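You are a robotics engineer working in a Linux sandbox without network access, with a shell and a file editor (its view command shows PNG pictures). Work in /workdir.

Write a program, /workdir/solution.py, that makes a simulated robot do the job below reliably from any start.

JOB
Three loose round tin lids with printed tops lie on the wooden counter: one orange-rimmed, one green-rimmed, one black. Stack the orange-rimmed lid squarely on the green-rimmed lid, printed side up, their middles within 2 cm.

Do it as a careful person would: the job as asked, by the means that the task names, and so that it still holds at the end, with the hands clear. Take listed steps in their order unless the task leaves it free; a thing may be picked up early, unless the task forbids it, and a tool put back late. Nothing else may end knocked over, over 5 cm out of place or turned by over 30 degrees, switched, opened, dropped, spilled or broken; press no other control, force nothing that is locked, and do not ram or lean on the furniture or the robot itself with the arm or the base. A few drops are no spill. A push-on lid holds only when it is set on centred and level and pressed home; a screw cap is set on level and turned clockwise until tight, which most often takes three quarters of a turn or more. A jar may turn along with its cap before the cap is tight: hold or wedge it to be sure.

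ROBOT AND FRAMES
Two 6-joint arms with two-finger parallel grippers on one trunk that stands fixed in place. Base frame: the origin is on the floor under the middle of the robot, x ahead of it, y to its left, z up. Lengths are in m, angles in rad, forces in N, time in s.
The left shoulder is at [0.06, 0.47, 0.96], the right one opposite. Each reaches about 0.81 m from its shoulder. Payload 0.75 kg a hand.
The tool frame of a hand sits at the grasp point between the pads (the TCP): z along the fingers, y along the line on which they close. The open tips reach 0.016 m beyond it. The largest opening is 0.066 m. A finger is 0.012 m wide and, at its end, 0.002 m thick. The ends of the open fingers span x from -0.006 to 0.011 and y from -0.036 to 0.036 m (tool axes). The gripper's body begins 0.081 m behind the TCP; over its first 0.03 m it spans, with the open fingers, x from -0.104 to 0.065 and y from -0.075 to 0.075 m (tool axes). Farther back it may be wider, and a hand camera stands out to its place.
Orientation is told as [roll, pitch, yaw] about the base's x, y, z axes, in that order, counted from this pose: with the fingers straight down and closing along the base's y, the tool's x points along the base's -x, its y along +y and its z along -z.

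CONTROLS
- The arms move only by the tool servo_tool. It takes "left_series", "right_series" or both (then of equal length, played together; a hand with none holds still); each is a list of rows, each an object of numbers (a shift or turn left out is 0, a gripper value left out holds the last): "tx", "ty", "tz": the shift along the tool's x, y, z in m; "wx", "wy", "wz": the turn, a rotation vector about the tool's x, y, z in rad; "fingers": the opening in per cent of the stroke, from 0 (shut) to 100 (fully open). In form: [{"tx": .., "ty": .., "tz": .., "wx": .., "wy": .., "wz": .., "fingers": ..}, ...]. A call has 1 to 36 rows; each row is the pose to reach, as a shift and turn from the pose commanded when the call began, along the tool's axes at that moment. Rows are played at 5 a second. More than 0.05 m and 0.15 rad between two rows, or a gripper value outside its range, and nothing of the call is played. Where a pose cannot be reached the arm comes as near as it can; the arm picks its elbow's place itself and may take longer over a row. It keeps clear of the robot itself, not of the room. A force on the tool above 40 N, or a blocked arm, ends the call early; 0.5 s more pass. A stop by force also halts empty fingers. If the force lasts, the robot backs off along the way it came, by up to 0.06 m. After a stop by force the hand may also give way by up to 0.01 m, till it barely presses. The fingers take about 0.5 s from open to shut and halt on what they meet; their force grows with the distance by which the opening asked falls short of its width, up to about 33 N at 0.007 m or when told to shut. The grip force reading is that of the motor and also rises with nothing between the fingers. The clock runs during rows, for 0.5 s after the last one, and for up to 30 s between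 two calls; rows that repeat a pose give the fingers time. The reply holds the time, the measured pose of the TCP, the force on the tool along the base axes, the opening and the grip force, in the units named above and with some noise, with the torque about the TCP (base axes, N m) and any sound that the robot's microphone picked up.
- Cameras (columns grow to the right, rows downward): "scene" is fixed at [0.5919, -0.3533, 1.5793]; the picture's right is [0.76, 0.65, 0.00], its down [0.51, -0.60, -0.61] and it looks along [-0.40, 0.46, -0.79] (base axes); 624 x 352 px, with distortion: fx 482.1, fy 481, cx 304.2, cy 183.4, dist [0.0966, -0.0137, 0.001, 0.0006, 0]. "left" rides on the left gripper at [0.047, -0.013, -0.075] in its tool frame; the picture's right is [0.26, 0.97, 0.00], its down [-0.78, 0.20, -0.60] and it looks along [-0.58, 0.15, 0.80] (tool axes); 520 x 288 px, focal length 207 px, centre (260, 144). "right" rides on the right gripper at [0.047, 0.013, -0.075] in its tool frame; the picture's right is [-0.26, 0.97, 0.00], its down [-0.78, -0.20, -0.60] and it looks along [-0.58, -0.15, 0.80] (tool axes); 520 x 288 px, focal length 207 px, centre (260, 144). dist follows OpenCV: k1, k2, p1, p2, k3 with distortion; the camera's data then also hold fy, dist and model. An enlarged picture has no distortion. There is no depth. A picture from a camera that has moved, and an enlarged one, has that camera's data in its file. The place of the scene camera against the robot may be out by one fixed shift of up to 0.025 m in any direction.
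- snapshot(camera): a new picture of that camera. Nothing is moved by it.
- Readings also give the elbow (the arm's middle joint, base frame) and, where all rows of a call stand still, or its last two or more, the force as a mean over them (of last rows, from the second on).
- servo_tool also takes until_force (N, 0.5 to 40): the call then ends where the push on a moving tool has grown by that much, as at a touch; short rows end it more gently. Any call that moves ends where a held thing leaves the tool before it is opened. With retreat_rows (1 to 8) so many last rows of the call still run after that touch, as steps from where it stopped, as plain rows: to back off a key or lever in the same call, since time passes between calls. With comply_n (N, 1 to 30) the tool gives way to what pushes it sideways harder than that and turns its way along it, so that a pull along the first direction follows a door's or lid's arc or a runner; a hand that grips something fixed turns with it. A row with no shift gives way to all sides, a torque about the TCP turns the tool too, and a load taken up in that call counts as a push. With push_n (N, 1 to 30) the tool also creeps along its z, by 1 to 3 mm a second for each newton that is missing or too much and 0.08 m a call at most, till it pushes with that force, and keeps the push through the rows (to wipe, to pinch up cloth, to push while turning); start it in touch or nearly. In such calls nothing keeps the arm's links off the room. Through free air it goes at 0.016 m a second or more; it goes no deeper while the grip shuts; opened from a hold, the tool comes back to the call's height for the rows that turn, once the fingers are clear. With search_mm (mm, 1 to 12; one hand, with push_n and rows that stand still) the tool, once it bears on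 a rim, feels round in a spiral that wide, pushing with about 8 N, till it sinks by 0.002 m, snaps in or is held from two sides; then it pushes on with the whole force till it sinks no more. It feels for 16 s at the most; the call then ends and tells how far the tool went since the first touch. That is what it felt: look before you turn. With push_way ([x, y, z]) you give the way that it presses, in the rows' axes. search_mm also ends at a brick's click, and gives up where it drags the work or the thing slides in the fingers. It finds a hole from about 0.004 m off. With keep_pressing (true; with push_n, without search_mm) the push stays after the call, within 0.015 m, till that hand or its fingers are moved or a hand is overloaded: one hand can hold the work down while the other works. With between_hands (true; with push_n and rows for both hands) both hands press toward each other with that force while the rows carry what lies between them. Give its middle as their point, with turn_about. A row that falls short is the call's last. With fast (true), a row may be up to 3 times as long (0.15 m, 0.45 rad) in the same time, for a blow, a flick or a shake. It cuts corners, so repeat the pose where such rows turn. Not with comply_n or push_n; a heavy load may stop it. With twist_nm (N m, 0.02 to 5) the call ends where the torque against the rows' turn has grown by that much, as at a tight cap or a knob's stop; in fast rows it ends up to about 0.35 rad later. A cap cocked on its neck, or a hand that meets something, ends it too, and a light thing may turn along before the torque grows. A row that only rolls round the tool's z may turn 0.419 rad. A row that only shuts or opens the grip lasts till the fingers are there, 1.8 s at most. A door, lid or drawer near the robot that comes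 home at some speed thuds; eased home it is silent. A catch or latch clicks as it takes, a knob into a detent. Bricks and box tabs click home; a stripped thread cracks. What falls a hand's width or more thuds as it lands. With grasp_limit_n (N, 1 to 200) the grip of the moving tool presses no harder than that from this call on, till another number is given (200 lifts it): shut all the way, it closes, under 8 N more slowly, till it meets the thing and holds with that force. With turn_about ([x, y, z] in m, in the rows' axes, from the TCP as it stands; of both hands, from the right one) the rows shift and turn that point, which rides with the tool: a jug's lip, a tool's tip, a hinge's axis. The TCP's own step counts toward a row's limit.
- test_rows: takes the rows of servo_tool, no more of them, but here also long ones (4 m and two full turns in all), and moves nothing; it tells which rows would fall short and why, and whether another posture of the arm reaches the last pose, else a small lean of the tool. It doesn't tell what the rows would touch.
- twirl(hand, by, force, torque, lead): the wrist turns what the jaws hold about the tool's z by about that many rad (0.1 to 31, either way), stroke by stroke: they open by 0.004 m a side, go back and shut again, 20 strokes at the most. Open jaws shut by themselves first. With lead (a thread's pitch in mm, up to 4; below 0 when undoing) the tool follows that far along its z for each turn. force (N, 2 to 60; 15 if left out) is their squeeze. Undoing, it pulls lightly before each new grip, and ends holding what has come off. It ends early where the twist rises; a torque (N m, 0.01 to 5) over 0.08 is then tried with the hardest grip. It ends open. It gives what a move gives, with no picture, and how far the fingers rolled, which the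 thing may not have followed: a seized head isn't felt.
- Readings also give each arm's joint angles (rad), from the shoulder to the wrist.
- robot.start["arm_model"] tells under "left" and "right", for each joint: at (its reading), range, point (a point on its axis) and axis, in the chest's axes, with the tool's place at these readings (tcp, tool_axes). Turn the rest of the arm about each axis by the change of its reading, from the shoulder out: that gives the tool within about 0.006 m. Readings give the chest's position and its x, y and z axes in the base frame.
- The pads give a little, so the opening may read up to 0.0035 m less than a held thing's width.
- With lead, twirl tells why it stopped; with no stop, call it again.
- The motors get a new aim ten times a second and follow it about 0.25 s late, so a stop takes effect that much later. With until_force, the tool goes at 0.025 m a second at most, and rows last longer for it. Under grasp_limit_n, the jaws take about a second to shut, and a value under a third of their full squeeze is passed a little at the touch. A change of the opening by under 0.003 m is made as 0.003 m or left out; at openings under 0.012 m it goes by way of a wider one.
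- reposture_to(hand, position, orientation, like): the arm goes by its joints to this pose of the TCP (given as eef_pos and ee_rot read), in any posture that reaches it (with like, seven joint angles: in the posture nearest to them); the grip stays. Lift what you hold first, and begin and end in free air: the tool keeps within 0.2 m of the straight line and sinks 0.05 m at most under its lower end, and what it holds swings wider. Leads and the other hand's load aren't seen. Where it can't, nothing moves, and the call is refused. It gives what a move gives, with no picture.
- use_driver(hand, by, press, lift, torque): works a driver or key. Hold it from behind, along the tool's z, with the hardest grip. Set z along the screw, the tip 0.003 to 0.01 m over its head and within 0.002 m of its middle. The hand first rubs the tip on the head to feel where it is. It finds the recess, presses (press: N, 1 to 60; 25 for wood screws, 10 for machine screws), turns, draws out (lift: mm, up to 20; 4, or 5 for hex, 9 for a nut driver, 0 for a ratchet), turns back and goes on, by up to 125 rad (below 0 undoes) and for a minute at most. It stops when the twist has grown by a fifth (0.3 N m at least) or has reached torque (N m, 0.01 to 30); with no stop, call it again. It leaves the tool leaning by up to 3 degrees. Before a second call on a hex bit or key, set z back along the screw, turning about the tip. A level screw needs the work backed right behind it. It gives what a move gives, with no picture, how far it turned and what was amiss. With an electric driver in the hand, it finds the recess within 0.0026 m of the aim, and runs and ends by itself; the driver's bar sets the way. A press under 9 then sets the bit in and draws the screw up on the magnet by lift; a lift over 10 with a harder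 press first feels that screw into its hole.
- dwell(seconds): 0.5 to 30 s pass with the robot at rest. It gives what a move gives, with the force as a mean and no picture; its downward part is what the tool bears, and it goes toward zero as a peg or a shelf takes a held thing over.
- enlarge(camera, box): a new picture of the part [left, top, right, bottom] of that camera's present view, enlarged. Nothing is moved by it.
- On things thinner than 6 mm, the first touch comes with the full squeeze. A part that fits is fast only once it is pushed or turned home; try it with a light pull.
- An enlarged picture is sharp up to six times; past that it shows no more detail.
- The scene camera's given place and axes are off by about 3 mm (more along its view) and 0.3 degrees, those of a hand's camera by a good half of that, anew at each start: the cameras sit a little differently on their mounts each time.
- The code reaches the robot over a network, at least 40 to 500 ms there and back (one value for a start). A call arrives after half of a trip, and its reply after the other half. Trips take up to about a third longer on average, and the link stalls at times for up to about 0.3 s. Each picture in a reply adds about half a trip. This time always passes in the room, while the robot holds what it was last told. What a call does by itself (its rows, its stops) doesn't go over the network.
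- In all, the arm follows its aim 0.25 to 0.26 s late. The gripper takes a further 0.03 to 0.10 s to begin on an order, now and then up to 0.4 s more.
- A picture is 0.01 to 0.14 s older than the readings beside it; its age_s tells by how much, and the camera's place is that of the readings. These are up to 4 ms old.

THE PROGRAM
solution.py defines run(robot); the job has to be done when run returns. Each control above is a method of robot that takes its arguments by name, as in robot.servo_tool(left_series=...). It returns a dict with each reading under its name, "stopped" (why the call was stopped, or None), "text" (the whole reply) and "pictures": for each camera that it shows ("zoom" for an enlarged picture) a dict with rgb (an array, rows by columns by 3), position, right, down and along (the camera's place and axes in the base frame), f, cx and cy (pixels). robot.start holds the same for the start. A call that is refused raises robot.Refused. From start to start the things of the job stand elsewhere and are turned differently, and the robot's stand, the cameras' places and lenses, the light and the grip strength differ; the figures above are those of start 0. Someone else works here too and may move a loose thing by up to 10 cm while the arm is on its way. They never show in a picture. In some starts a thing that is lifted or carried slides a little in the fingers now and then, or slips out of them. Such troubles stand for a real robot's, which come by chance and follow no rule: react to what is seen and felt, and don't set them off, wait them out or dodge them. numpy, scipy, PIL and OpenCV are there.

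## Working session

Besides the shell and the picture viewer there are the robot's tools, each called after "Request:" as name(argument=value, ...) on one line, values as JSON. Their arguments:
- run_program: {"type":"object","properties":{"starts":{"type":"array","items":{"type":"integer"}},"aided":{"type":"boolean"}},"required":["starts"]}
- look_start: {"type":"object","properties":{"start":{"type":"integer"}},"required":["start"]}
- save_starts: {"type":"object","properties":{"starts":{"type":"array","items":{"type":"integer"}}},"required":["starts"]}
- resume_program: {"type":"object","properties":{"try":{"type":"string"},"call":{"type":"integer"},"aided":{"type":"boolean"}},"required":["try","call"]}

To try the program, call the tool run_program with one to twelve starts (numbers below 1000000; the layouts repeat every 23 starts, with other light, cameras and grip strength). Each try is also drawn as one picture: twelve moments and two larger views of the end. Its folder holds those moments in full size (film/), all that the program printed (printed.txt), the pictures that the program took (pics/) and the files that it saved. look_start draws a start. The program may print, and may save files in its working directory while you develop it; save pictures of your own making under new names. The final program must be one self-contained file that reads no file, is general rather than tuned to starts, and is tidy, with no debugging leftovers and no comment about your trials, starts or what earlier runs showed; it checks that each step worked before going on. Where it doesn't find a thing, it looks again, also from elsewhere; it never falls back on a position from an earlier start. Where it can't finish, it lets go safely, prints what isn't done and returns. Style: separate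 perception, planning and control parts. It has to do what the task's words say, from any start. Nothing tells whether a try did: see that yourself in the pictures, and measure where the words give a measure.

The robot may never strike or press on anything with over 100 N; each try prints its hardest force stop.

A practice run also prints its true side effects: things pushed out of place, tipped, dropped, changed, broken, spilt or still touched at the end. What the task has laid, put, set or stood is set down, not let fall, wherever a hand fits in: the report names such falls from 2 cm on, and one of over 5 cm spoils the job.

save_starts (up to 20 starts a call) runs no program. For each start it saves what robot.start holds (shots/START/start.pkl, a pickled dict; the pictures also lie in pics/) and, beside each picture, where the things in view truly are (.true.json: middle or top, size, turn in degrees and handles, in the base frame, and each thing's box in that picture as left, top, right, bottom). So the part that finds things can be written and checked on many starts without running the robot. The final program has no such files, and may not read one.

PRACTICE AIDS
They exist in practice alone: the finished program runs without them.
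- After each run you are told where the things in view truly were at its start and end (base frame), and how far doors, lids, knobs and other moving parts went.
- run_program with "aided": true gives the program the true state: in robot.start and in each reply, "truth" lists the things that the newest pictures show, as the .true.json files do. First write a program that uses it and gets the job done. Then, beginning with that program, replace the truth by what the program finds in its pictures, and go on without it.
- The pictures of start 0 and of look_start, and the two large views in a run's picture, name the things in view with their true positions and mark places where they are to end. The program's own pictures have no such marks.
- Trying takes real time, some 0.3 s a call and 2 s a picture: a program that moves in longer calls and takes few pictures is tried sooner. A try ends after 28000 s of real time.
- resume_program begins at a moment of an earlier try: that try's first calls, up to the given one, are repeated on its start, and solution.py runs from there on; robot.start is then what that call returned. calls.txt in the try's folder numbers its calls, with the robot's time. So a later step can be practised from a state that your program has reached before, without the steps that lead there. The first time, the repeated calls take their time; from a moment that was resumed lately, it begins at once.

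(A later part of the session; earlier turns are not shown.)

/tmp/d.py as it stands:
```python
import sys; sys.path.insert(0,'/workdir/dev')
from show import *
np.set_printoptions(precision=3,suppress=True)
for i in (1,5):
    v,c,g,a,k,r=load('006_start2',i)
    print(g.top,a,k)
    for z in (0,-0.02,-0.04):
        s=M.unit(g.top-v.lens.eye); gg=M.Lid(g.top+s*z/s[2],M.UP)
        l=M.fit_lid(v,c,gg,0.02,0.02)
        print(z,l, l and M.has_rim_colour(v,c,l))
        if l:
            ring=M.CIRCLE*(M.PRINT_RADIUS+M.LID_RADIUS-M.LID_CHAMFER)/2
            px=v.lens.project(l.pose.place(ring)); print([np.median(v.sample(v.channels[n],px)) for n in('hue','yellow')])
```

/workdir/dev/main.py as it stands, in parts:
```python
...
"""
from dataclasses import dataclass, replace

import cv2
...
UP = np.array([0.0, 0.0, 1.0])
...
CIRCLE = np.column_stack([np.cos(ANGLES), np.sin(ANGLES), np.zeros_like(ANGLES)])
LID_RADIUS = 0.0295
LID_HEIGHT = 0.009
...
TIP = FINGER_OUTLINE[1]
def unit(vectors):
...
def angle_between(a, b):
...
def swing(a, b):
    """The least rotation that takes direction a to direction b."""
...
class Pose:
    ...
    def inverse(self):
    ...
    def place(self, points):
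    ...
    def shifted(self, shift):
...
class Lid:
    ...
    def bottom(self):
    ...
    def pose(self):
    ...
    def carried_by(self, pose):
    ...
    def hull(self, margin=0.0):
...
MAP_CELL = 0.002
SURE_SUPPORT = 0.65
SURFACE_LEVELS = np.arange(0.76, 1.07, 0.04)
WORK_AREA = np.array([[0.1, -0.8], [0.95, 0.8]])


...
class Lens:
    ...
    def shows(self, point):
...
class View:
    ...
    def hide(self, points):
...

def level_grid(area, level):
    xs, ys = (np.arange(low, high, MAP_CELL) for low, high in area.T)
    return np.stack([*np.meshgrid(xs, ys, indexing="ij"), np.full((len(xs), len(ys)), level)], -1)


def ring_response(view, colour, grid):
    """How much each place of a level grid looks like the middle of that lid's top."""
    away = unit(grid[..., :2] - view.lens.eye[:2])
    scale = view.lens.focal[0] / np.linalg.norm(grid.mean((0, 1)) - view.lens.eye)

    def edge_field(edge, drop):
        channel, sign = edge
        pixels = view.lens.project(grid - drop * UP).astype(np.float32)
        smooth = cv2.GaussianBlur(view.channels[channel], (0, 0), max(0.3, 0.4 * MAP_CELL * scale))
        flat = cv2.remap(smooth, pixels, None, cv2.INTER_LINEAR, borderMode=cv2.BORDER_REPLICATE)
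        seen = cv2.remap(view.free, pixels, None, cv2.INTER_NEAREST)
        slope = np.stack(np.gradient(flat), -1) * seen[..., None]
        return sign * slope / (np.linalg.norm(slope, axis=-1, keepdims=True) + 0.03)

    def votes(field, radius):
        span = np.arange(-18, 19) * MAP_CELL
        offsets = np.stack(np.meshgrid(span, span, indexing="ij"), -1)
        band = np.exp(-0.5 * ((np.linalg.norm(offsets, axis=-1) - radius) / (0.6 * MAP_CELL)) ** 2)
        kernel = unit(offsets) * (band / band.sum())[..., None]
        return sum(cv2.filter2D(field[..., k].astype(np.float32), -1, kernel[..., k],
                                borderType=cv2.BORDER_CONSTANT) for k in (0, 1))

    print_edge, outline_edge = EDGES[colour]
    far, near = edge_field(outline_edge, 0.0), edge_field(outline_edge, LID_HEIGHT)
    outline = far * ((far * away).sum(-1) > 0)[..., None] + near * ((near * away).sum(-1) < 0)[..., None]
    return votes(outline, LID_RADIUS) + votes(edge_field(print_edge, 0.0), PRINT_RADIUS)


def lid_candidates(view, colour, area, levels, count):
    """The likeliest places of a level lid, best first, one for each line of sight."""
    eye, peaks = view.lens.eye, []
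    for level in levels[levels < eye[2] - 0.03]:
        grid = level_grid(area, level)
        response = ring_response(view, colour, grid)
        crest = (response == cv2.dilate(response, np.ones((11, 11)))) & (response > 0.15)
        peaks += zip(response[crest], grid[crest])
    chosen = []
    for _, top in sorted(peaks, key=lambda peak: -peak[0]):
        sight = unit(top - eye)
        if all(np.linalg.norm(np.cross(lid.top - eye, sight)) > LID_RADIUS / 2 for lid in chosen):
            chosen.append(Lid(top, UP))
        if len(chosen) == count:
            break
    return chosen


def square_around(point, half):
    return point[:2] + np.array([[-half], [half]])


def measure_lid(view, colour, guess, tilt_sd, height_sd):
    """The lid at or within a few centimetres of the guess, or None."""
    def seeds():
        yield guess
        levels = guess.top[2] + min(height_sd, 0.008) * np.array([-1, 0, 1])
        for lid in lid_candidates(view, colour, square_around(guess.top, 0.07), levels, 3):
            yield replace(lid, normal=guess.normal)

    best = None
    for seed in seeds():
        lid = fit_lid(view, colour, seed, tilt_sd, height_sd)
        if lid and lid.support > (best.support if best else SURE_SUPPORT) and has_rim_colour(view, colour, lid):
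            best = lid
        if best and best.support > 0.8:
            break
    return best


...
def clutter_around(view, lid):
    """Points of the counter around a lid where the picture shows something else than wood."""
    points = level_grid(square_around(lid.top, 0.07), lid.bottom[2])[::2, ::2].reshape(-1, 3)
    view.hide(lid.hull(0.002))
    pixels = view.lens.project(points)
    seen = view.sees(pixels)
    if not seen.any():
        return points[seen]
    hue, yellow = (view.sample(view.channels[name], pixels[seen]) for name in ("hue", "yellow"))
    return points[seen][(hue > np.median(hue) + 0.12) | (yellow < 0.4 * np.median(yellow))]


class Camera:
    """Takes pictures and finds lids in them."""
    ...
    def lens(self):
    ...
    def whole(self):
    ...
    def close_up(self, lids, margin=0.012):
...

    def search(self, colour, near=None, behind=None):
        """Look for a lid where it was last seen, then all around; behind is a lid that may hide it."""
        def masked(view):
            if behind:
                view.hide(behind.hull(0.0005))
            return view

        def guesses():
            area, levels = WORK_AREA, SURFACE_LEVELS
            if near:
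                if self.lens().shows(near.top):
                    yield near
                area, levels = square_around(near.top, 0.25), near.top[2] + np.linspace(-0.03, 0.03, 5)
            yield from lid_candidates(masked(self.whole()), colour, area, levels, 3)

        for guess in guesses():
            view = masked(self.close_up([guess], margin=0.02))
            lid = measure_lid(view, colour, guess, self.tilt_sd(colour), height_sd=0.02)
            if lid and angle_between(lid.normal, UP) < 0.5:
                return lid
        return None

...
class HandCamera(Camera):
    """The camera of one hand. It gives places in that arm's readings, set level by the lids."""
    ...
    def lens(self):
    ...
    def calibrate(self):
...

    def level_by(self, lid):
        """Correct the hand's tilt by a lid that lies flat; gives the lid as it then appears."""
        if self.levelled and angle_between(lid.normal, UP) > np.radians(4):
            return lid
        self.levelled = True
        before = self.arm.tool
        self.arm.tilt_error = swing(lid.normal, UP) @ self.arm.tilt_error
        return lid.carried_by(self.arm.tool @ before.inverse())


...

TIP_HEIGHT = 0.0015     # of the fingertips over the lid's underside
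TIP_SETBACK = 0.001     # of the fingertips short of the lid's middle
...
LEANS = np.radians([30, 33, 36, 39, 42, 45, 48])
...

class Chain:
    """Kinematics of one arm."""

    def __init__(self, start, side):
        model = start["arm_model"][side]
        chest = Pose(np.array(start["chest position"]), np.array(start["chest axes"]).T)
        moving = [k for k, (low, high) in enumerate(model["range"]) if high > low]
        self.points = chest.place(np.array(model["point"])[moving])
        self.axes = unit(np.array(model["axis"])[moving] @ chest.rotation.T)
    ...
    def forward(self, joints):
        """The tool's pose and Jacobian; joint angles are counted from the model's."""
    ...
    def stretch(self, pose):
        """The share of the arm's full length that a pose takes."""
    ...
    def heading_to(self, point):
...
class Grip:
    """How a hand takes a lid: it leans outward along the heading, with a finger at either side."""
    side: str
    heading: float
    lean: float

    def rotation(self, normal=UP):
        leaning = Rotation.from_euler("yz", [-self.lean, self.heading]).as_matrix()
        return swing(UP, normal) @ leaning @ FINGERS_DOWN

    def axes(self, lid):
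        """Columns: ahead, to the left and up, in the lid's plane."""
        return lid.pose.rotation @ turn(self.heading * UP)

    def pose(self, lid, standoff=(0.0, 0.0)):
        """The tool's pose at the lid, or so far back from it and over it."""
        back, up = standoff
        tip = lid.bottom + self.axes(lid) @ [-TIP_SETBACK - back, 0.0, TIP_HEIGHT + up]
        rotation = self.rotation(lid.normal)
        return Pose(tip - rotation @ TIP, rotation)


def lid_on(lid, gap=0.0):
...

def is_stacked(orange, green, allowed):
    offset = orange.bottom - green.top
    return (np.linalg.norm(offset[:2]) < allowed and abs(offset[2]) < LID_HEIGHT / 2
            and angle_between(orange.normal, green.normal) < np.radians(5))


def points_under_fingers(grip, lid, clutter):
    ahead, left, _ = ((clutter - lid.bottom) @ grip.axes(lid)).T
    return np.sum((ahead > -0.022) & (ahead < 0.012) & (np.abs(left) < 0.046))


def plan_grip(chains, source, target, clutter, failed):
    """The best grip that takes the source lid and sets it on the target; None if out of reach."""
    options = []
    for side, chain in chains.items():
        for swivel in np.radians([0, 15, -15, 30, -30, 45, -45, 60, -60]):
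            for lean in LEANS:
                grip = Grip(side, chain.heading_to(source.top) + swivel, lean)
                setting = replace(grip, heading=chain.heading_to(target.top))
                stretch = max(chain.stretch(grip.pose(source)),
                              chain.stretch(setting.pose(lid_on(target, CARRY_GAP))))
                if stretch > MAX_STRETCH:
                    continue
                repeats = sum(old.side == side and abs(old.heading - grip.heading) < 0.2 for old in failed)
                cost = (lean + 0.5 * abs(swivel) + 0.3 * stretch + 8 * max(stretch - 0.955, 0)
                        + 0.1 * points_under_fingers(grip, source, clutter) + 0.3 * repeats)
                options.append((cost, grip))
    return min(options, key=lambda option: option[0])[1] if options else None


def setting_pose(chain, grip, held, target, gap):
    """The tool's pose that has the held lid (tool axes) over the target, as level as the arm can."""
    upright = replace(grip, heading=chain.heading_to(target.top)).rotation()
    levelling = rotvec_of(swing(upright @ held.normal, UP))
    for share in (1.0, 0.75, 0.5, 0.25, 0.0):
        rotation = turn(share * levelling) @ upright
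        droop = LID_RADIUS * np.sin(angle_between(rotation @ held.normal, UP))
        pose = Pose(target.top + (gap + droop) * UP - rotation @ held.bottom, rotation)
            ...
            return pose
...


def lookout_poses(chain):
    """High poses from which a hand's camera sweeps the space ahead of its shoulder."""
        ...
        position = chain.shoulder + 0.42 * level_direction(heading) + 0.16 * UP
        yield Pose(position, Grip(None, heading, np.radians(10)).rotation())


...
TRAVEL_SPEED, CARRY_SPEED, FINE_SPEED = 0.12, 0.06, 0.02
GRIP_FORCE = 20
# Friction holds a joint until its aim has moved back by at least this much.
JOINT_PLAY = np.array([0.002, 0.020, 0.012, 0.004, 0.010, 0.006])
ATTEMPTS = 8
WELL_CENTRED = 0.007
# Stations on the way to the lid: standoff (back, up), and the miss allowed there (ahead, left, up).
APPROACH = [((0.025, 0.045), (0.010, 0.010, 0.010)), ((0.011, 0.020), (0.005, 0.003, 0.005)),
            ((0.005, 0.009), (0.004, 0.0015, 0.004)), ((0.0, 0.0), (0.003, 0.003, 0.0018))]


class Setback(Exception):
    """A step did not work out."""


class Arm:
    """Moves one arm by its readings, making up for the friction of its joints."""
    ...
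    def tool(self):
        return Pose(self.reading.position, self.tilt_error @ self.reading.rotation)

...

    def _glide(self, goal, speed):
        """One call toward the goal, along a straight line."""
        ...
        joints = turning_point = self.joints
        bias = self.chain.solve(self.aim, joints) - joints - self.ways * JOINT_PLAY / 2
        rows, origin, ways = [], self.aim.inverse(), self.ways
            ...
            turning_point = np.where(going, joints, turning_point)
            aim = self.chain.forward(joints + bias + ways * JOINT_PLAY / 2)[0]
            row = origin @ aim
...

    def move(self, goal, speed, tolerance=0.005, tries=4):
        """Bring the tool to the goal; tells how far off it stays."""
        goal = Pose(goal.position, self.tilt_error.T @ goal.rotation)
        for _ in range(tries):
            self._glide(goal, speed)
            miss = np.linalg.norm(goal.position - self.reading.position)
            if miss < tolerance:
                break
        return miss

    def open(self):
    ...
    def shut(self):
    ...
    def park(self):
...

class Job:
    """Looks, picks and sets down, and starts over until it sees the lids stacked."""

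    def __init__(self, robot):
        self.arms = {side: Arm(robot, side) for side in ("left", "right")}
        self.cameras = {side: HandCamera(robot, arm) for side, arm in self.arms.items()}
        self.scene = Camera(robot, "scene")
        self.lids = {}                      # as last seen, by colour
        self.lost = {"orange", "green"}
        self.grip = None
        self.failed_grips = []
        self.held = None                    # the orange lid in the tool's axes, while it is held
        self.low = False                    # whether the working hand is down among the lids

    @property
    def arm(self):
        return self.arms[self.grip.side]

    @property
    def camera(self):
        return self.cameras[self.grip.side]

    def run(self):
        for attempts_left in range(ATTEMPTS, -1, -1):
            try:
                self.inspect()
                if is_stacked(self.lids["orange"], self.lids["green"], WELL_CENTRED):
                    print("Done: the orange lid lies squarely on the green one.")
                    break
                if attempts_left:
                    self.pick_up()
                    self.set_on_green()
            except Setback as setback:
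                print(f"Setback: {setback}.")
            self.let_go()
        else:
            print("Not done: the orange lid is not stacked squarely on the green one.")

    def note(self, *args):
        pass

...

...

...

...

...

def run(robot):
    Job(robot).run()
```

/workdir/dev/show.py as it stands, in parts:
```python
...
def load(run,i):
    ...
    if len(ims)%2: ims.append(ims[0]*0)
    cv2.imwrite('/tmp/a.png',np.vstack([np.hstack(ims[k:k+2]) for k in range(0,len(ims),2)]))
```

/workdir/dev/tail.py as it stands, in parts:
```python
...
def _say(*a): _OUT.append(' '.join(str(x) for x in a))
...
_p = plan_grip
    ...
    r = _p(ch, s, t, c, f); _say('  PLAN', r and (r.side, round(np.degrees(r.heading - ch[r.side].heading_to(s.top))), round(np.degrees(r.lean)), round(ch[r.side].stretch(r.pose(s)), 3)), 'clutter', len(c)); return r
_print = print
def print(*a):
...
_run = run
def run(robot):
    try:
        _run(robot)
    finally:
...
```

```bash
cd /workdir && paste -d'|' runs/007_start3/grip.txt runs/007_start8/grip.txt | tr -s ' '; grep -h PLAN runs/007_*/trace.txt
```

```text
before [ 1.3 -1.9 0.8] width 58.0 after [ 2.3 -0.1 0.3] tilt 0.5|before [ 1.4 -1.5 0.7] width 54.0 after [11.9 0. 0.7] tilt 0.3
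before [0.7 1.4 0.6] width 58.0 after [1. 0.1 0.2] tilt 0.4|before [-0.5 1.3 0.5] width 54.0 after [-1.6 -0. 0.4] tilt 0.1
before [-3.1 0.4 0.7] width 58.3 after [-2.5 0.1 0. ] tilt 0.5|before [-1.9 -1.1 0.6] width 54.0 after [-1.2 0. 0.2] tilt 0.2
before [-4.2 1.3 0.5] width 58.0 after [-3.7 0.1 0. ] tilt 0.4|before [-3.6 0.3 0.6] width 54.0 after [-3.7 0.1 -0.1] tilt 0.5
before [-6.6 0.1 0.7] width 58.0 after [-6. 0.2 0.2] tilt 0.3|before [-7.1 -0.2 0.7] width 54.0 after [-6.2 0.1 0. ] tilt 0.4
before [-7.1 0.1 0.7] width 58.0 after [-6.4 0.1 0.1] tilt 0.5|before [-7. 0. 0.6] width 54.0 after [-7.6 -0. 0.5] tilt 0.2
before [-9.6 -0.9 0.8] width 55.4 after [-12.2 1.2 0.2] tilt 0.4|before [-9. 0.3 0.2] width 54.0 after [-9.7 -0.1 0.2] tilt 0.3
before [-11.6 -0.5 1.5] width 55.7 after [-11.3 1. 0.5] tilt 0.2|before [-11.8 0.2 0.3] width 54.0 after [-12.8 -0.1 0.2] tilt 0.2
before [-13.7 1.5 0.7] width 55.1 after [-13.9 1.4 0.4] tilt 0.3|before [-14.7 0.2 0.3] width 54.0 after [-16.1 -0.4 0.2] tilt 0.4
before [ 2.3 -1.6 3.2] width 55.7 after [ 4.4 -0.9 2.7] tilt 0.6|before [ 0. -0.6 0.7] width 54.0 after [0.9 0.2 0.4] tilt 0.4
before [0.3 0.3 3.4] width 54.5 after [ 4.1 -0.5 2.7] tilt 0.4|before [ 1.3 -0.7 5. ] width 54.0 after [ 2. -0.1 4.5] tilt 0.0
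before [-2. -0.4 3.4] width 53.9 after [-2.6 -0.2 1.8] tilt 1.0|before [-0.3 1.2 5.8] width 53.7 after [-0. 0. 5.3] tilt 0.3
before [-4.7 0.6 2.5] width 53.9 after [-4. -0.2 -0.4] tilt 0.9|before [-5. 1.7 0.6] width 54.0 after [-4.3 0. -0.3] tilt 0.8
before [-5.3 -0.8 3.2] width 53.9 after [-3.8 -0.2 2. ] tilt 0.9|before [-4.8 -0.9 4.9] width 53.7 after [-4.7 -0.1 4.6] tilt 0.0
before [-8.5 1.1 1.9] width 53.9 after [-7.3 0.1 0. ] tilt 0.4|before [-8.8 -0. 1.2] width 54.0 after [-8.4 -0. 0.6] tilt 0.3
before [-9.3 0.2 3.6] width 53.9 after [-9.1 0.2 0.9] tilt 0.4|before [-9. 0.3 4.3] width 54.0 after [-8.7 0. 2.1] tilt 0.4
before [-12.5 -0. 2.2] width 53.9 after [-11.5 0.2 1.6] tilt 0.4|before [-12.7 0.4 1.2] width 54.0 after [-13.9 0. 0.3] tilt 0.1
before [-13. 0.1 3.5] width 53.9 after [-13. 0.1 1.3] tilt 0.5|before [-16.4 -1.4 1.3] width 54.0 after [-16.4 -0.1 1.5] tilt 0.2
before [ 3.1 -0.7 4.3] width 53.9 after [ 4.1 -0.2 3.6] tilt 0.6|before [ 2.3 -1.1 7.6] width 53.5 after [ 2.4 -0.1 8.4] tilt 0.1
before [-1.7 -0.2 0.7] width 53.9 after [-0.4 -0.2 0.5] tilt 0.9|before [0.1 0.2 4.2] width 54.0 after [ 0. -0.1 4. ] tilt 0.0
before [-1.6 -0.3 7.2] width 53.4 after [-0.2 -0.2 6.5] tilt 0.6|before [-2.8 0.1 3.6] width 54.0 after [-3. -0.1 3.5] tilt 0.2
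before [-5.2 -0.4 4.5] width 53.9 after [-4.2 -0.2 4.2] tilt 0.7|before [-3.4 -0. 5.5] width 54.0 after [-3.5 -0. 5.3] tilt 0.2
before [-5.2 -0.2 4.9] width 53.9 after [-3.9 -0.1 3.9] tilt 0.7|before [-4.8 0.4 4.4] width 54.0 after [-4.7 -0.1 4. ] tilt 0.2
before [-9.9 0.5 3.1] width 53.9 after [-8.3 0. 2.6] tilt 0.4|before [-10.1 -0.3 1.8] width 54.0 after [-9.6 -0.1 1.3] tilt 0.4
before [-11.5 1. 3.6] width 53.9 after [-11.7 0.2 4.1] tilt 0.1|before [-9.9 -0.7 5.1] width 54.0 after [-9.4 -0.1 5. ] tilt 0.2
before [-10.4 -0.7 7.1] width 53.9 after [-10.2 -0. 5.5] tilt 0.4|before [-12. -0.4 5.3] width 54.0 after [-12.8 0. 3.7] tilt 0.2
before [-15. -0.1 5. ] width 53.4 after [-14.9 0.1 5.9] tilt 0.2|before [-14. -0.2 5.4] width 53.5 after [-13.6 0. 5.5] tilt 0.2
  PLAN ('right', 0, 30, np.float64(0.88)) clutter 0
  PLAN ('right', 0, 30, np.float64(0.877)) clutter 0
  PLAN ('left', 0, 30, np.float64(0.848)) clutter 0
  PLAN ('left', 0, 30, np.float64(0.841)) clutter 29
```

```bash
cd /workdir && cat > /tmp/j.py <<'E'
import pickle,glob,numpy as np
np.set_printoptions(precision=1,suppress=True,linewidth=200)
import matplotlib; matplotlib.use('Agg'); import matplotlib.pyplot as plt
fig,ax=plt.subplots(2,3,figsize=(15,9))
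for f in sorted(glob.glob('runs/006*/joints.pkl')):
    J=pickle.load(open(f,'rb'))
    dq=np.array([j[2]-j[1] for j in J]); lag=np.array([j[5] for j in J]); 
    out=[]
    for k in range(6):
        p=lag[dq[:,k]>0.004,k]; m=lag[dq[:,k]<-0.004,k]
        out.append(f"{1e3*np.median(p):5.1f}/{1e3*np.median(m):5.1f}")
        ax.flat[k].plot(np.clip(dq[:,k],-0.15,0.15)*1e3,lag[:,k]*1e3,'.')
    print(f[5:16],J[-1][0][0],' '.join(out))
plt.savefig('/tmp/a.png',dpi=80)
E
python3 /tmp/j.py
```

```text
Traceback (most recent call last):
  File "/tmp/j.py", line 3, in <module>
    import matplotlib; matplotlib.use('Agg'); import matplotlib.pyplot as plt
    ^^^^^^^^^^^^^^^^^
ModuleNotFoundError: No module named 'matplotlib'
```

```bash
cd /workdir && cat > /tmp/j.py <<'E'
import pickle,glob,sys,numpy as np, cv2
np.set_printoptions(precision=1,suppress=True,linewidth=200)
im=np.full((800,1500,3),255,np.uint8)
for n,f in enumerate(sorted(glob.glob(f'runs/{sys.argv[1]}*/joints.pkl'))):
    J=pickle.load(open(f,'rb'))
    dq=np.array([j[2]-j[1] for j in J]); lag=np.array([j[5] for j in J]); 
    out=[]
    col=[int(c) for c in np.random.RandomState(n).randint(0,220,3)]
    for k in range(6):
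        p=lag[dq[:,k]>0.004,k]; m=lag[dq[:,k]<-0.004,k]
        out.append(f"{1e3*np.median(p):5.1f}/{1e3*np.median(m):5.1f}")
        ox,oy=250+500*(k%3),200+400*(k//3)
        cv2.line(im,(ox-240,oy),(ox+240,oy),(0,0,0));cv2.line(im,(ox,oy-190),(ox,oy+190),(0,0,0))
        for a,b in zip(dq[:,k],lag[:,k]): cv2.circle(im,(int(ox+np.clip(a,-.12,.12)*2000),int(oy-b*4000)),3,col,-1)
    print(f[5:16],J[-1][0][0],' '.join(out))
cv2.imwrite('/tmp/a.png',im)
E
python3 /tmp/j.py 006
```

```text
006_start1/ r   3.5/  9.1  10.1/-37.6  10.3/ -7.5  -7.8/ -4.8   4.0/ -6.8   6.6/  1.6
006_start13 r   4.6/ 13.2   5.7/-37.7  15.4/  5.8  -3.5/ -3.4  -8.8/ -8.7   4.3/  0.8
006_start2/ r   3.3/  3.2   7.6/-18.0   2.1/ -4.3  -5.4/-11.2   3.4/ -6.2   9.4/  4.2
006_start3/ r   2.9/ -0.9  10.3/-30.0   5.5/ -3.5  -0.5/ -5.7  -1.9/ -6.8   8.8/  2.9
006_start5/ r  -2.5/ -5.8  -4.7/-47.0  -8.2/-12.0  19.8/ 20.5   4.0/ -2.8  -5.5/ -4.3
006_start6/ r   2.4/ 14.3   7.3/-43.1   7.1/  0.2  -4.9/ -3.7  -1.4/ -8.2   4.7/  0.8
006_start8/ l  -5.6/ 16.3 -14.9/-53.7  12.2/  3.1  20.6/ 23.5   1.1/-15.6  15.9/ 13.6
006_start9/ l   1.5/ -3.5   8.2/-17.4   6.0/ -6.3   8.8/  6.7  -0.7/ -6.0  -9.2/ -2.3
```

View /tmp/a.png

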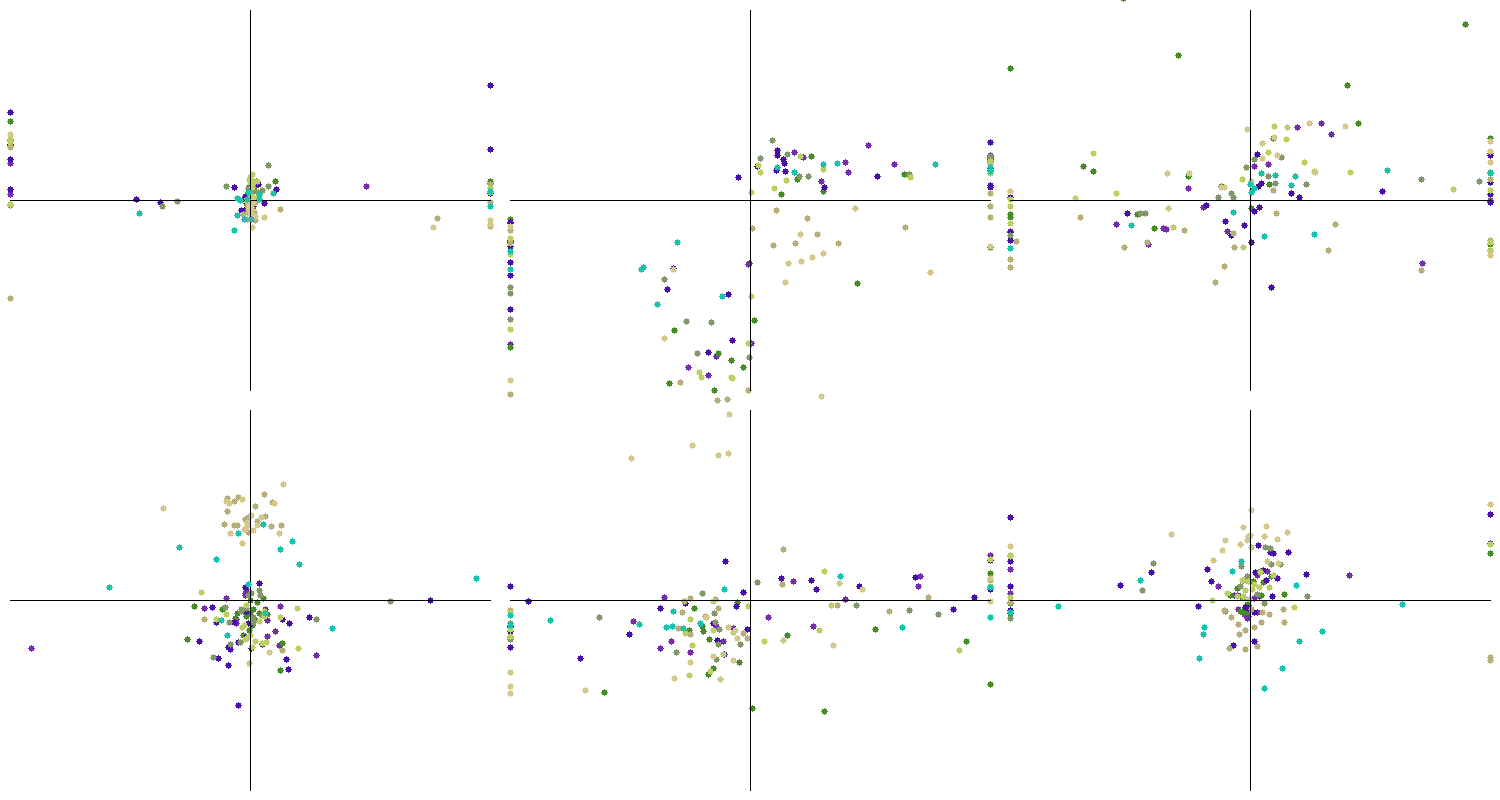

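```bash
cd /workdir && cat > /tmp/r.py <<'E'
import sys; sys.path.insert(0,'/workdir/dev')
import main as M, pickle, json, numpy as np, glob
np.set_printoptions(precision=3,suppress=True)
for s in range(23):
    st=pickle.load(open(f'shots/{s}/start.pkl','rb'))
    ch={k:M.Chain(st,k) for k in('left','right')}
    T=json.load(open(glob.glob(f'shots/{s}/pics/*scene.true.json')[0]))
    T=T if isinstance(T,list) else T.get('things',T)
    if s==0: print(T[0])
    L=[np.array(t['middle']) for t in T if t['name']=='tin lid']
    o,g=[M.Lid(p+[0,0,0.005],M.UP) for p in L[:2]]
    def reach(side,lid,gap=0): 
        c=ch[side]; return c.stretch(M.Grip(side,c.heading_to(lid.top),M.LEANS[-1]).pose(M.Lid(lid.top+gap*M.UP,M.UP)))<M.MAX_STRETCH
    res=[]
    for which in (0,1):
        n=np.zeros(3)
        for r in (0.04,0.06,0.08,0.1):
            for d in M.CIRCLE[::4]:
                a=M.Lid(o.top+r*d*(which==0),M.UP); b=M.Lid(g.top+r*d*(which==1),M.UP)
                if np.linalg.norm(a.top-b.top)<0.06: continue
                ra={k for k in ch if reach(k,a)}; rb={k for k in ch if reach(k,b,0.031)}
                n[0 if ra&rb else 1 if ra and rb else 2]+=1
        res.append(n)
    gr=M.plan_grip(ch,o,g,np.empty((0,3)),[])
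    print(s,L[0][:2],L[1][:2],gr.side,round(np.degrees(gr.lean)),*res)
c=ch['left']
for lean in (30,39,48,52,55):
    for r in np.arange(0.6,0.9,0.002):
        if c.stretch(M.Grip('left',0,np.radians(lean)).pose(M.Lid(np.r_[c.shoulder[0]+r,c.shoulder[1],0.909],M.UP)))>0.99: print(lean,r);break
E
python3 /tmp/r.py
```

```text
{'name': 'tin lid', 'centre': [0.47, -0.029, 0.904], 'size': [0.059, 0.059, 0.009], 'yaw': 0.0, 'tilt': 0, 'foot_top_z': [0.9, 0.909], 'box': [363, 263, 403, 303]}Traceback (most recent call last):
  File "/tmp/r.py", line 10, in <module>
    L=[np.array(t['middle']) for t in T if t['name']=='tin lid']
                ~^^^^^^^^^^
KeyError: 'middle'
```

```bash
cd /workdir && sed -i "s/t\['middle'\]/t['centre']/" /tmp/r.py && python3 /tmp/r.py
```

```text
{'name': 'tin lid', 'centre': [0.47, -0.029, 0.904], 'size': [0.059, 0.059, 0.009], 'yaw': 0.0, 'tilt': 0, 'foot_top_z': [0.9, 0.909], 'box': [363, 263, 403, 303]}
0 [ 0.47  -0.029] [ 0.4   -0.109] right 30 [83.  0.  0.] [83.  0.  0.]
1 [0.52  0.033] [ 0.45  -0.047] left 30 [83.  0.  0.] [83.  0.  0.]
2 [ 0.52 -0.11] [ 0.45 -0.19] right 30 [83.  0.  0.] [83.  0.  0.]
3 [ 0.52 -0.06] [ 0.45 -0.14] right 30 [83.  0.  0.] [83.  0.  0.]
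4 [ 0.52  -0.051] [ 0.45  -0.131] right 30 [83.  0.  0.] [83.  0.  0.]
5 [0.53 0.02] [ 0.46 -0.06] left 33 [83.  0.  0.] [83.  0.  0.]
6 [0.57  0.057] [ 0.5   -0.023] left 33 [81.  0.  2.] [83.  0.  0.]
7 [ 0.52  -0.053] [ 0.45  -0.133] right 30 [83.  0.  0.] [83.  0.  0.]
8 [0.52  0.099] [0.45  0.019] left 30 [83.  0.  0.] [83.  0.  0.]
9 [0.374 0.291] [0.381 0.185] left 30 [83.  0.  0.] [83.  0.  0.]
10 [ 0.52  -0.104] [ 0.45  -0.184] right 30 [83.  0.  0.] [83.  0.  0.]
11 [ 0.47 -0.07] [ 0.4  -0.15] right 30 [83.  0.  0.] [83.  0.  0.]
12 [ 0.47  -0.061] [ 0.4   -0.141] right 30 [83.  0.  0.] [83.  0.  0.]
13 [0.573 0.07 ] [ 0.503 -0.01 ] left 30 [81.  0.  2.] [83.  0.  0.]
14 [ 0.57  -0.103] [ 0.5   -0.183] right 30 [83.  0.  0.] [83.  0.  0.]
15 [ 0.52  -0.073] [ 0.45  -0.153] right 30 [83.  0.  0.] [83.  0.  0.]
16 [ 0.47  -0.057] [ 0.4   -0.137] right 30 [83.  0.  0.] [83.  0.  0.]
17 [ 0.52  -0.046] [ 0.45  -0.126] right 30 [83.  0.  0.] [83.  0.  0.]
18 [ 0.52  -0.043] [ 0.45  -0.123] right 30 [83.  0.  0.] [83.  0.  0.]
19 [0.476 0.009] [ 0.483 -0.097] right 30 [83.  0.  0.] [83.  0.  0.]
20 [0.52  0.025] [ 0.45  -0.055] left 30 [83.  0.  0.] [83.  0.  0.]
21 [ 0.52  -0.109] [ 0.45  -0.189] right 30 [83.  0.  0.] [83.  0.  0.]
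22 [ 0.47  -0.061] [ 0.4   -0.141] right 30 [83.  0.  0.] [83.  0.  0.]
30 0.686
39 0.7200000000000001
48 0.7480000000000001
52 0.7600000000000001
55 0.7680000000000001
```

```bash
cd /workdir && cat > /tmp/j2.py <<'E'
import pickle,glob,sys,numpy as np
sys.path.insert(0,'dev'); import main as M
np.set_printoptions(precision=0,suppress=True,linewidth=200)
for f in sorted(glob.glob(f'runs/{sys.argv[1]}*/joints.pkl')):
    s=int(f.split('start')[1].split('/')[0]); st=pickle.load(open(f'shots/{s%23}/start.pkl','rb'))
    J=pickle.load(open(f,'rb')); out=[]
    for a,b,c in zip(J,J[1:],J[2:]):
        ch=M.Chain(st,a[0]); p=ch.forward(b[1])[0].position
        if a[0]==b[0] and p[2]<0.96 and a[7][1]>0 and b[7][1]<0 and (b[2]-b[1])[1]<-0.003:
            out.append(f"r {np.linalg.norm((p-ch.shoulder)[:2]):.2f} {1e3*(b[4]-b[5])[1:3]}")
    print(s,*out,sep=' | ')
E
python3 /tmp/j2.py 006
```

```text
1
13 | r 0.66 [12.  7.]
2 | r 0.58 [44.  6.] | r 0.48 [32.  4.]
3 | r 0.51 [39. -5.]
5 | r 0.66 [35. 13.]
6 | r 0.66 [45. -6.]
8 | r 0.59 [45. -7.] | r 0.60 [46. -1.]
9 | r 0.36 [25.  8.] | r 0.43 [32.  8.]
```

```bash
cd /workdir && cp dev/main.py dev/main_v1.py && python3 - <<'E'
s=open('dev/main.py').read()
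def rep(a,b):
    global s
    assert s.count(a)==1,(s.count(a),a)
    s=s.replace(a,b)
def between(a,b,new):
    global s
    i=s.index(a); j=s.index(b,i) if b else len(s)
    s=s[:i]+new+s[j:]

rep('''from dataclasses import dataclass, replace
''','''from contextlib import suppress
from dataclasses import dataclass, field, replace
''')
rep('''SURFACE_LEVELS = np.arange(0.76, 1.07, 0.04)
WORK_AREA = np.array([[0.1, -0.8], [0.95, 0.8]])
''','''WORK_SPACE = np.array([[0.1, -0.8, 0.76], [0.95, 0.8, 1.06]])
NEIGHBOURHOOD = np.array([[-0.25, -0.25, -0.03], [0.25, 0.25, 0.03]])
''')
between('def level_grid(','def ring_response(','''def level_grid(middle, half):
    xs, ys = (np.arange(-extent, extent, MAP_CELL) for extent in half * np.ones(2))
    return middle + np.stack([*np.meshgrid(xs, ys, indexing="ij"), np.zeros((len(xs), len(ys)))], -1)


def grids_through(space, eye):
    """Level grids through a box of space, spaced so that a lid's size in the picture changes evenly."""
    low, high = space
    farthest, nearest = np.maximum(eye[2] - space[:, 2], 0.05)
    depths = np.geomspace(farthest, nearest, 2 + int(np.log(farthest / nearest) / 0.07))
    return [level_grid(np.r_[(low + high)[:2] / 2, eye[2] - depth], (high - low)[:2] / 2) for depth in depths]


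''')
between('def lid_candidates(','    chosen = []','''def lid_candidates(view, colour, grids, count=3):
    """The likeliest places of a level lid, best first, one for each line of sight."""
    eye, peaks = view.lens.eye, []
    for grid in grids:
        response = ring_response(view, colour, grid)
        crest = (response == cv2.dilate(response, np.ones((11, 11)))) & (response > 0.15)
        peaks += zip(response[crest], grid[crest])
''')
between('def square_around(','def measure_lid(','')
rep('''        levels = guess.top[2] + min(height_sd, 0.008) * np.array([-1, 0, 1])
        for lid in lid_candidates(view, colour, square_around(guess.top, 0.07), levels, 3):
''','''        sight = guess.top - view.lens.eye
        shares = np.linspace(-1, 1, 7) * min(0.12, 3 * height_sd / abs(sight[2]))
        for lid in lid_candidates(view, colour, [level_grid(guess.top + s * sight, 0.07) for s in shares]):
''')
rep("level_grid(square_around(lid.top, 0.07), lid.bottom[2])[::2, ::2]","level_grid(lid.bottom, 0.07)[::2, ::2]")
between('            area, levels = WORK_AREA','        for guess in guesses():','''            if near and self.lens().shows(near.top):
                yield near
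            grids = grids_through(near.top + NEIGHBOURHOOD if near else WORK_SPACE, self.lens().eye)
            yield from lid_candidates(masked(self.whole()), colour, grids)

''')
between('    def level_by(self, lid):','# -----','''    def search(self, colour, near=None, behind=None):
        lid = super().search(colour, near, behind)
        return self.level_by(lid) if lid and not behind else lid

    def level_by(self, lid):
        """Correct the hand's tilt by a lid that lies flat; gives the lid as it then appears."""
        if self.levelled and angle_between(lid.normal, UP) > FLAT:
            return lid
        self.levelled = True
        before = self.arm.tool
        self.arm.tilt_error = self.arm.reading.rotation.T @ swing(lid.normal, UP) @ before.rotation
        return lid.carried_by(self.arm.tool @ before.inverse())


''')
rep('SURE_SUPPORT = 0.65\n','SURE_SUPPORT = 0.65\nFLAT = np.radians(6)        # a lid that leans on another is tilted by more\n')

between('TIP_HEIGHT = 0.0015','class Chain:','''TIP_HEIGHT = 0.002      # of the fingertips over the lid's underside
TIP_SETBACK = 0.003     # of the fingertips short of the lid's middle
CARRY_GAP = 0.022       # between the carried lid and the top of a lying one
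LOOK_STANDOFF = (0.08, 0.10)
LEANS = np.radians(np.arange(30, 52, 3))
SWIVELS = np.radians(np.arange(-60, 61, 15))
MAX_STRETCH = 0.99
WELL_CENTRED = 0.010


''')
rep('''    side: str
    heading: float''','''    heading: float''')
between('def is_stacked(','def points_under_fingers','''def is_stacked(orange, green):
    offset = orange.bottom - green.top
    return (np.linalg.norm(offset[:2]) < WELL_CENTRED and abs(offset[2]) < LID_HEIGHT / 2
            and angle_between(orange.normal, UP) < FLAT)


def is_between_fingers(lid):
    """Whether a lid, given in the tool's axes, lies where the fingers can hold it."""
    tip = lid.pose.inverse().place(TIP)
    return np.linalg.norm(tip[:2]) < 0.025 and -0.025 < tip[2] < 0.002


''')
between('def plan_grip(','def setting_pose(','''@dataclass(order=True)
class Plan:
    overreach: float
    cost: float
    grip: Grip = field(compare=False)


def plan_grip(chain, source, target, failed_headings, clutter=np.empty((0, 3))):
    """One arm's best plan for taking the source lid and setting it on the target."""
    def rated(swivel, lean):
        grip = Grip(chain.heading_to(source.top) + swivel, lean)
        setting = Grip(chain.heading_to(target.top), lean)
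        stretch = max(chain.stretch(grip.pose(source)), chain.stretch(setting.pose(lid_on(target, CARRY_GAP))))
        repeats = sum(abs(heading - grip.heading) < 0.2 for heading in failed_headings)
        cost = (lean + 0.5 * abs(swivel) + 0.3 * stretch + 8 * max(stretch - 0.955, 0)
                + 0.1 * points_under_fingers(grip, source, clutter) + 0.3 * repeats)
        return Plan(max(stretch - MAX_STRETCH, 0), cost, grip)

    return min(rated(swivel, lean) for swivel in SWIVELS for lean in LEANS)


''')
rep("Grip(None, heading, np.radians(10))","Grip(heading, np.radians(10))")
between('# Friction holds a joint','# Stations on','''ATTEMPTS = 8
''')
rep('''class Setback(''','''def joint_play(reach):
    """How far each joint's aim can move back before friction lets go; the shoulder's grows with its load."""
    return np.array([0.002, 0.05 * reach, 0.008, 0.004, 0.008, 0.004])


class Setback(''')
rep("self.tilt_error @ self.reading.rotation)","self.reading.rotation @ self.tilt_error)")
rep("self.tilt_error.T @ goal.rotation)\n","""goal.rotation @ self.tilt_error.T)
        if self.chain.stretch(goal) > 1.005:
            raise Setback(f"the {self.side} arm does not reach that far")
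""")
rep("- self.ways * JOINT_PLAY / 2","- self.ways * self._play(start) / 2")
rep("+ ways * JOINT_PLAY / 2)","+ ways * self._play(waypoint) / 2)")
rep('''    def _glide(''','''    def _play(self, pose):
        return joint_play(np.linalg.norm((pose.position - self.chain.shoulder)[:2]))

    def _glide(''')
rep('''        """Bring the tool to the goal; tells how far off it stays."""
''','')
rep('''            miss = np.linalg.norm(goal.position - self.reading.position)
            if miss < tolerance:
                break
        return miss
''','''            if np.linalg.norm(goal.position - self.reading.position) < tolerance:
                break
''')
between('class Job:','def run(robot):','''class Job:
    """Looks, picks and sets down, and starts over until it sees the lids stacked."""

    def __init__(self, robot):
        self.arms = {side: Arm(robot, side) for side in ("left", "right")}
        self.cameras = {side: HandCamera(robot, arm) for side, arm in self.arms.items()}
        self.scene = Camera(robot, "scene")
        self.failed_headings = {side: [] for side in self.arms}
        self.lids = {}                      # where each lid was last seen lying, by colour
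        self.lost = {"orange", "green"}
        self.side = self.grip = None        # of the working hand
        self.held = None                    # the orange lid in the tool's axes, while it is held
        self.low = False                    # whether the working hand is down among the lids

    @property
    def arm(self):
        return self.arms[self.side]

    @property
    def camera(self):
        return self.cameras[self.side]

    def run(self):
        for attempts_left in range(ATTEMPTS, -1, -1):
            try:
                self.let_go()
                self.find_lost_lids()
                self.choose_arm()
                self.survey()
                if is_stacked(self.lids["orange"], self.lids["green"]):
                    print("Done: the orange lid lies squarely on the green one.")
                    return
                if attempts_left:
                    self.choose_grip()
                    self.pick_up()
                    self.set_on_green()
            except Setback as setback:
                print(f"Setback: {setback}.")
        print("Not done: the orange lid is not seen stacked squarely on the green one.")

    def note(self, *args):
        pass

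    # Looking

    def look_for(self, colours, camera):
        """Search for these lids from one viewpoint; tells which of them stay unseen."""
        seen = {}
        for colour in ("orange", "green"):
            lid = camera.search(colour, self.lids.get(colour), behind=seen.get("orange"))
            if lid:
                seen[colour] = lid
        self.lids.update(seen)
        return set(colours) - set(seen)

    def viewpoints(self):
        """Cameras to search with; the arms are moved between them."""
        yield self.scene
        for arm in self.arms.values():
            arm.park()
        yield self.scene
        for side, arm in self.arms.items():
            for pose in lookout_poses(arm.chain):
                arm.move(pose, TRAVEL_SPEED, tolerance=0.03)
                yield self.cameras[side]
            arm.park()

    def find_lost_lids(self):
        viewpoints = self.viewpoints()
        while self.lost:
            camera = next(viewpoints, None)
            if not camera:
                raise Setback(f"found no {' and no '.join(sorted(self.lost))} lid")
            self.lost = self.look_for(self.lost, camera)

    def hover(self, colour, swivel=0.0):
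        """Bring the working hand to where it has a good view of that lid, the other one out of its way."""
        lid = replace(self.lids[colour], normal=UP)
        for arm in self.arms.values():
            if arm is not self.arm and np.linalg.norm(lid.top - arm.reading.position) < 0.45:
                arm.park()
        facing = Grip(self.arm.chain.heading_to(lid.top) + swivel, self.grip.lean)
        self.arm.move(facing.pose(lid, LOOK_STANDOFF), TRAVEL_SPEED, tolerance=0.015)

    def survey(self):
        """Measure both lids with the working hand's camera, from as many sides as it takes."""
        unseen = {"orange", "green"}
        for colour, swivel in (("orange", 0.0), ("green", 0.0), ("orange", 0.7), ("green", -0.7)):
            self.hover(colour, swivel)
            self.camera.calibrate()
            unseen = self.look_for(unseen, self.camera)
            if not unseen:
                self.note("survey", self.lids["orange"].bottom - self.lids["green"].top)
                return
        self.lost = unseen
        raise Setback(f"lost sight of the {' and the '.join(sorted(unseen))} lid")

    # Choosing

    def plan(self, side, **options):
        return plan_grip(self.arms[side].chain, self.lids["orange"], self.lids["green"],
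                         self.failed_headings[side], **options)

    def choose_arm(self):
        plans = {side: self.plan(side) for side in self.arms}
        if self.side:
            plans[self.side].cost -= CHANGE_OF_ARMS
        self.side = min(plans, key=plans.get)
        self.grip = plans[self.side].grip

    def choose_grip(self):
        self.hover("orange")
        plan = self.plan(self.side, clutter=clutter_around(self.camera.whole(), self.lids["orange"]))
        if plan.overreach:
            raise Setback(f"the {self.side} arm does not reach both lids")
        self.grip = plan.grip

    # Picking up

    def pick_up(self):
        arm = self.arm
        arm.move(self.grip.pose(self.lids["orange"], LOOK_STANDOFF), TRAVEL_SPEED, tolerance=0.015)
        self.low = True
        for standoff, allowed in APPROACH:
            self.approach(standoff, np.array(allowed))
        self.held = self.lids["orange"].carried_by(arm.tool.inverse())
        arm.shut()
        self.check_width()
        rise = self.lids["green"].top[2] + CARRY_GAP - self.lids["orange"].bottom[2]
        arm.move(arm.tool.shifted(rise * UP), CARRY_SPEED)
        self.look_at_held()

    def approach(self, standoff, allowed):
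        """Steer the open fingers to a station on the way to the orange lid, by sight."""
        arm, grip, lid = self.arm, self.grip, self.lids["orange"]
        goal = grip.pose(lid, standoff)
        for _ in range(5):
            arm.move(goal, CARRY_SPEED if standoff[1] > 0.03 else FINE_SPEED, tries=1)
            seen = measure_lid(self.camera.close_up([lid]), "orange", lid, tilt_sd=0.1, height_sd=0.02)
            if not seen or np.linalg.norm(seen.top - lid.top) > 0.02:
                raise Setback("the orange lid has moved")
            lid = self.lids["orange"] = self.camera.level_by(seen)
            axes = grip.axes(lid)
            miss = (grip.pose(lid, standoff).place(TIP) - arm.tool.place(TIP)) @ axes
            self.note("approach", standoff, miss)
            if (np.abs(miss) < allowed).all():
                return
            goal = arm.tool.shifted(axes @ np.where(np.abs(miss) > allowed / 2, miss, 0))
        self.failed_headings[self.side].append(grip.heading)
        raise Setback("the fingers did not get beside the orange lid")

    def check_width(self):
        if not 2 * LID_RADIUS - 0.012 < self.arm.opening < 2 * LID_RADIUS + 0.003:
            self.held = None
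            raise Setback("the orange lid is not in the fingers")

    def look_at_held(self):
        """Measure the held lid anew; gives it, and the view of what lies under it."""
        self.check_width()
        expected = self.held.carried_by(self.arm.tool)
        view = self.camera.close_up([expected, self.lids["green"]], margin=0.008)
        orange = measure_lid(view, "orange", expected, tilt_sd=0.3, height_sd=0.02)
        if not orange:
            raise Setback("the held lid can't be made out")
        self.held = orange.carried_by(self.arm.tool.inverse())
        if not is_between_fingers(self.held):
            self.held = None
            raise Setback("the orange lid has slipped out")
        view.hide(orange.hull(0.0005))
        return orange, view

    # Setting down

    def carry(self, target, gap, speed=CARRY_SPEED, **options):
        pose = setting_pose(self.arm.chain, self.grip, self.held, target, gap)
        if not pose:
            raise Setback("this grip does not reach the green lid")
        self.arm.move(pose, speed, **options)

    def carry_back(self):
        """Bring the held lid over the place where it lay, and give that place."""
        origin = Lid(self.lids["orange"].bottom, UP)
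        self.carry(origin, self.lids["green"].top[2] + CARRY_GAP - origin.top[2])
        return origin

    def find_green_again(self):
        """Look around from under the hand, here and back where the held lid was taken."""
        for go in (lambda: self.carry(self.lids["green"], CARRY_GAP), self.carry_back):
            go()
            green = self.camera.search("green", self.lids["green"], behind=self.look_at_held()[0])
            if green:
                return green
        raise Setback("the green lid is no longer where it was")

    def set_on_green(self):
        station = 0
        for _ in range(16):
            gap, allowed, speed = DESCENT[station]
            self.carry(self.lids["green"], gap, speed, tries=1)
            orange, view = self.look_at_held()
            green = measure_lid(view, "green", replace(self.lids["green"], normal=UP),
                                tilt_sd=0.02, height_sd=0.004)
            self.lids["green"] = green or self.find_green_again()
            miss = orange.bottom - self.lids["green"].top - gap * UP
            self.note("set", gap, miss, self.held.bottom, self.held.normal)
            if not green or np.linalg.norm(miss[:2]) > 0.015:
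                station = 0
            elif np.linalg.norm(miss[:2]) < allowed and abs(miss[2]) < 0.007:
                station += 1
                if station == len(DESCENT):
                    return self.set_down(green)
        raise Setback("the held lid did not get over the green one")

    def set_down(self, support):
        self.carry(support, -0.0015, FINE_SPEED, tolerance=0.003, tries=2)
        self.note("down", self.held.carried_by(self.arm.tool).bottom - support.top)
        self.lids["orange"], self.held = lid_on(support), None

    def let_go(self):
        """Put back what the hand still holds, open it and take it clear of the lids."""
        if not self.low:
            return
        arm = self.arm
        with suppress(Setback):
            if self.held:
                self.look_at_held()
        with suppress(Setback):
            if self.held:
                self.set_down(self.carry_back())
        self.held = None
        arm.open()
        back = -unit(arm.tool.rotation[:, 2] * [1, 1, 0])
        arm.move(arm.tool.shifted(0.008 * back + 0.02 * UP), FINE_SPEED)
        arm.move(arm.tool.shifted(0.06 * back + 0.075 * UP), CARRY_SPEED, tolerance=0.015)
        self.low = False


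''')
rep('''            ((0.005, 0.009), (0.004, 0.0015, 0.004)), ((0.0, 0.0), (0.003, 0.003, 0.0018))]
''','''            ((0.005, 0.009), (0.004, 0.0015, 0.004)), ((0.0, 0.0), (0.003, 0.003, 0.0018))]
# Stations over the green lid: the gap, the sideways miss allowed there, and the speed.
DESCENT = [(CARRY_GAP, 0.006, CARRY_SPEED), (0.008, 0.003, FINE_SPEED)]
''')
rep('WELL_CENTRED = 0.010\n','WELL_CENTRED = 0.010\nCHANGE_OF_ARMS = 0.15   # its cost, as that of so much more lean\n')
open('dev/main.py','w').write(s)

t=open('dev/tail.py').read()
i=t.index('def plan_grip('); j=t.index('_print = print')
t=t[:i]+'''def plan_grip(ch, s, t, f, **k):
    r = _p(ch, s, t, f, **k); _say('  PLAN', 'L' if ch.shoulder[1] > 0 else 'R', round(np.degrees(r.grip.heading - ch.heading_to(s.top))), round(np.degrees(r.grip.lean)), f'stretch {ch.stretch(r.grip.pose(s)):.3f} over {r.overreach:.3f} cost {r.cost:.2f}', 'clutter', len(k.get('clutter', []))); return r
_v = Camera.close_up
_TRUE = [None]
def _truth(r):
    if r.get('truth'):
        now = [(t['centre'], t['yaw'], t['tilt']) for t in r['truth'] if t['name'] == 'tin lid']
        if now != _TRUE[0]: _say('   TRUE t', r.get('t'), now)
        _TRUE[0] = now
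class _Spy:
    def __init__(self, robot): self._r = robot; _truth(robot.start)
    def __getattr__(self, name):
        f = getattr(self._r, name)
        if name not in ('servo_tool', 'enlarge', 'snapshot'): return f
        def g(**k):
            r = f(**k); _truth(r)
            if r.get('stopped') or 'thud' in r['text'] or 'sound' in r['text'].lower(): _say('   TEXT', repr(r['text'][:600]))
            return r
        return g
'''+t[j:]
t=t.replace('_run(robot)','_run(_Spy(robot))')
open('dev/tail.py','w').write(t)
E
cat dev/main.py dev/tail.py > solution.py && python3 -c "import solution" && python3 /tmp/d.py >/dev/null && python3 - <<'E'
import sys; sys.path.insert(0,'/workdir/dev')
from show import *
import time
for i in (1,5,2,9):
    v,c,g,a,k,r=load('006_start2',i); t=time.time(); print(i,M.measure_lid(v,c,g,*a,**k),time.time()-t)
E
```

```text
1 Lid(top=array([ 0.4397638 , -0.19458816,  0.92037819]), normal=array([-0.00348626, -0.00453872,  0.99998362]), support=np.float64(0.9427083333333334)) 0.10467410087585449
5 Lid(top=array([ 0.4396779 , -0.19467851,  0.92026904]), normal=array([-0.00308027, -0.00424084,  0.99998626]), support=np.float64(0.9427083333333334)) 0.11050033569335938
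2 None 0.11056160926818848
9 None 0.11147284507751465
```

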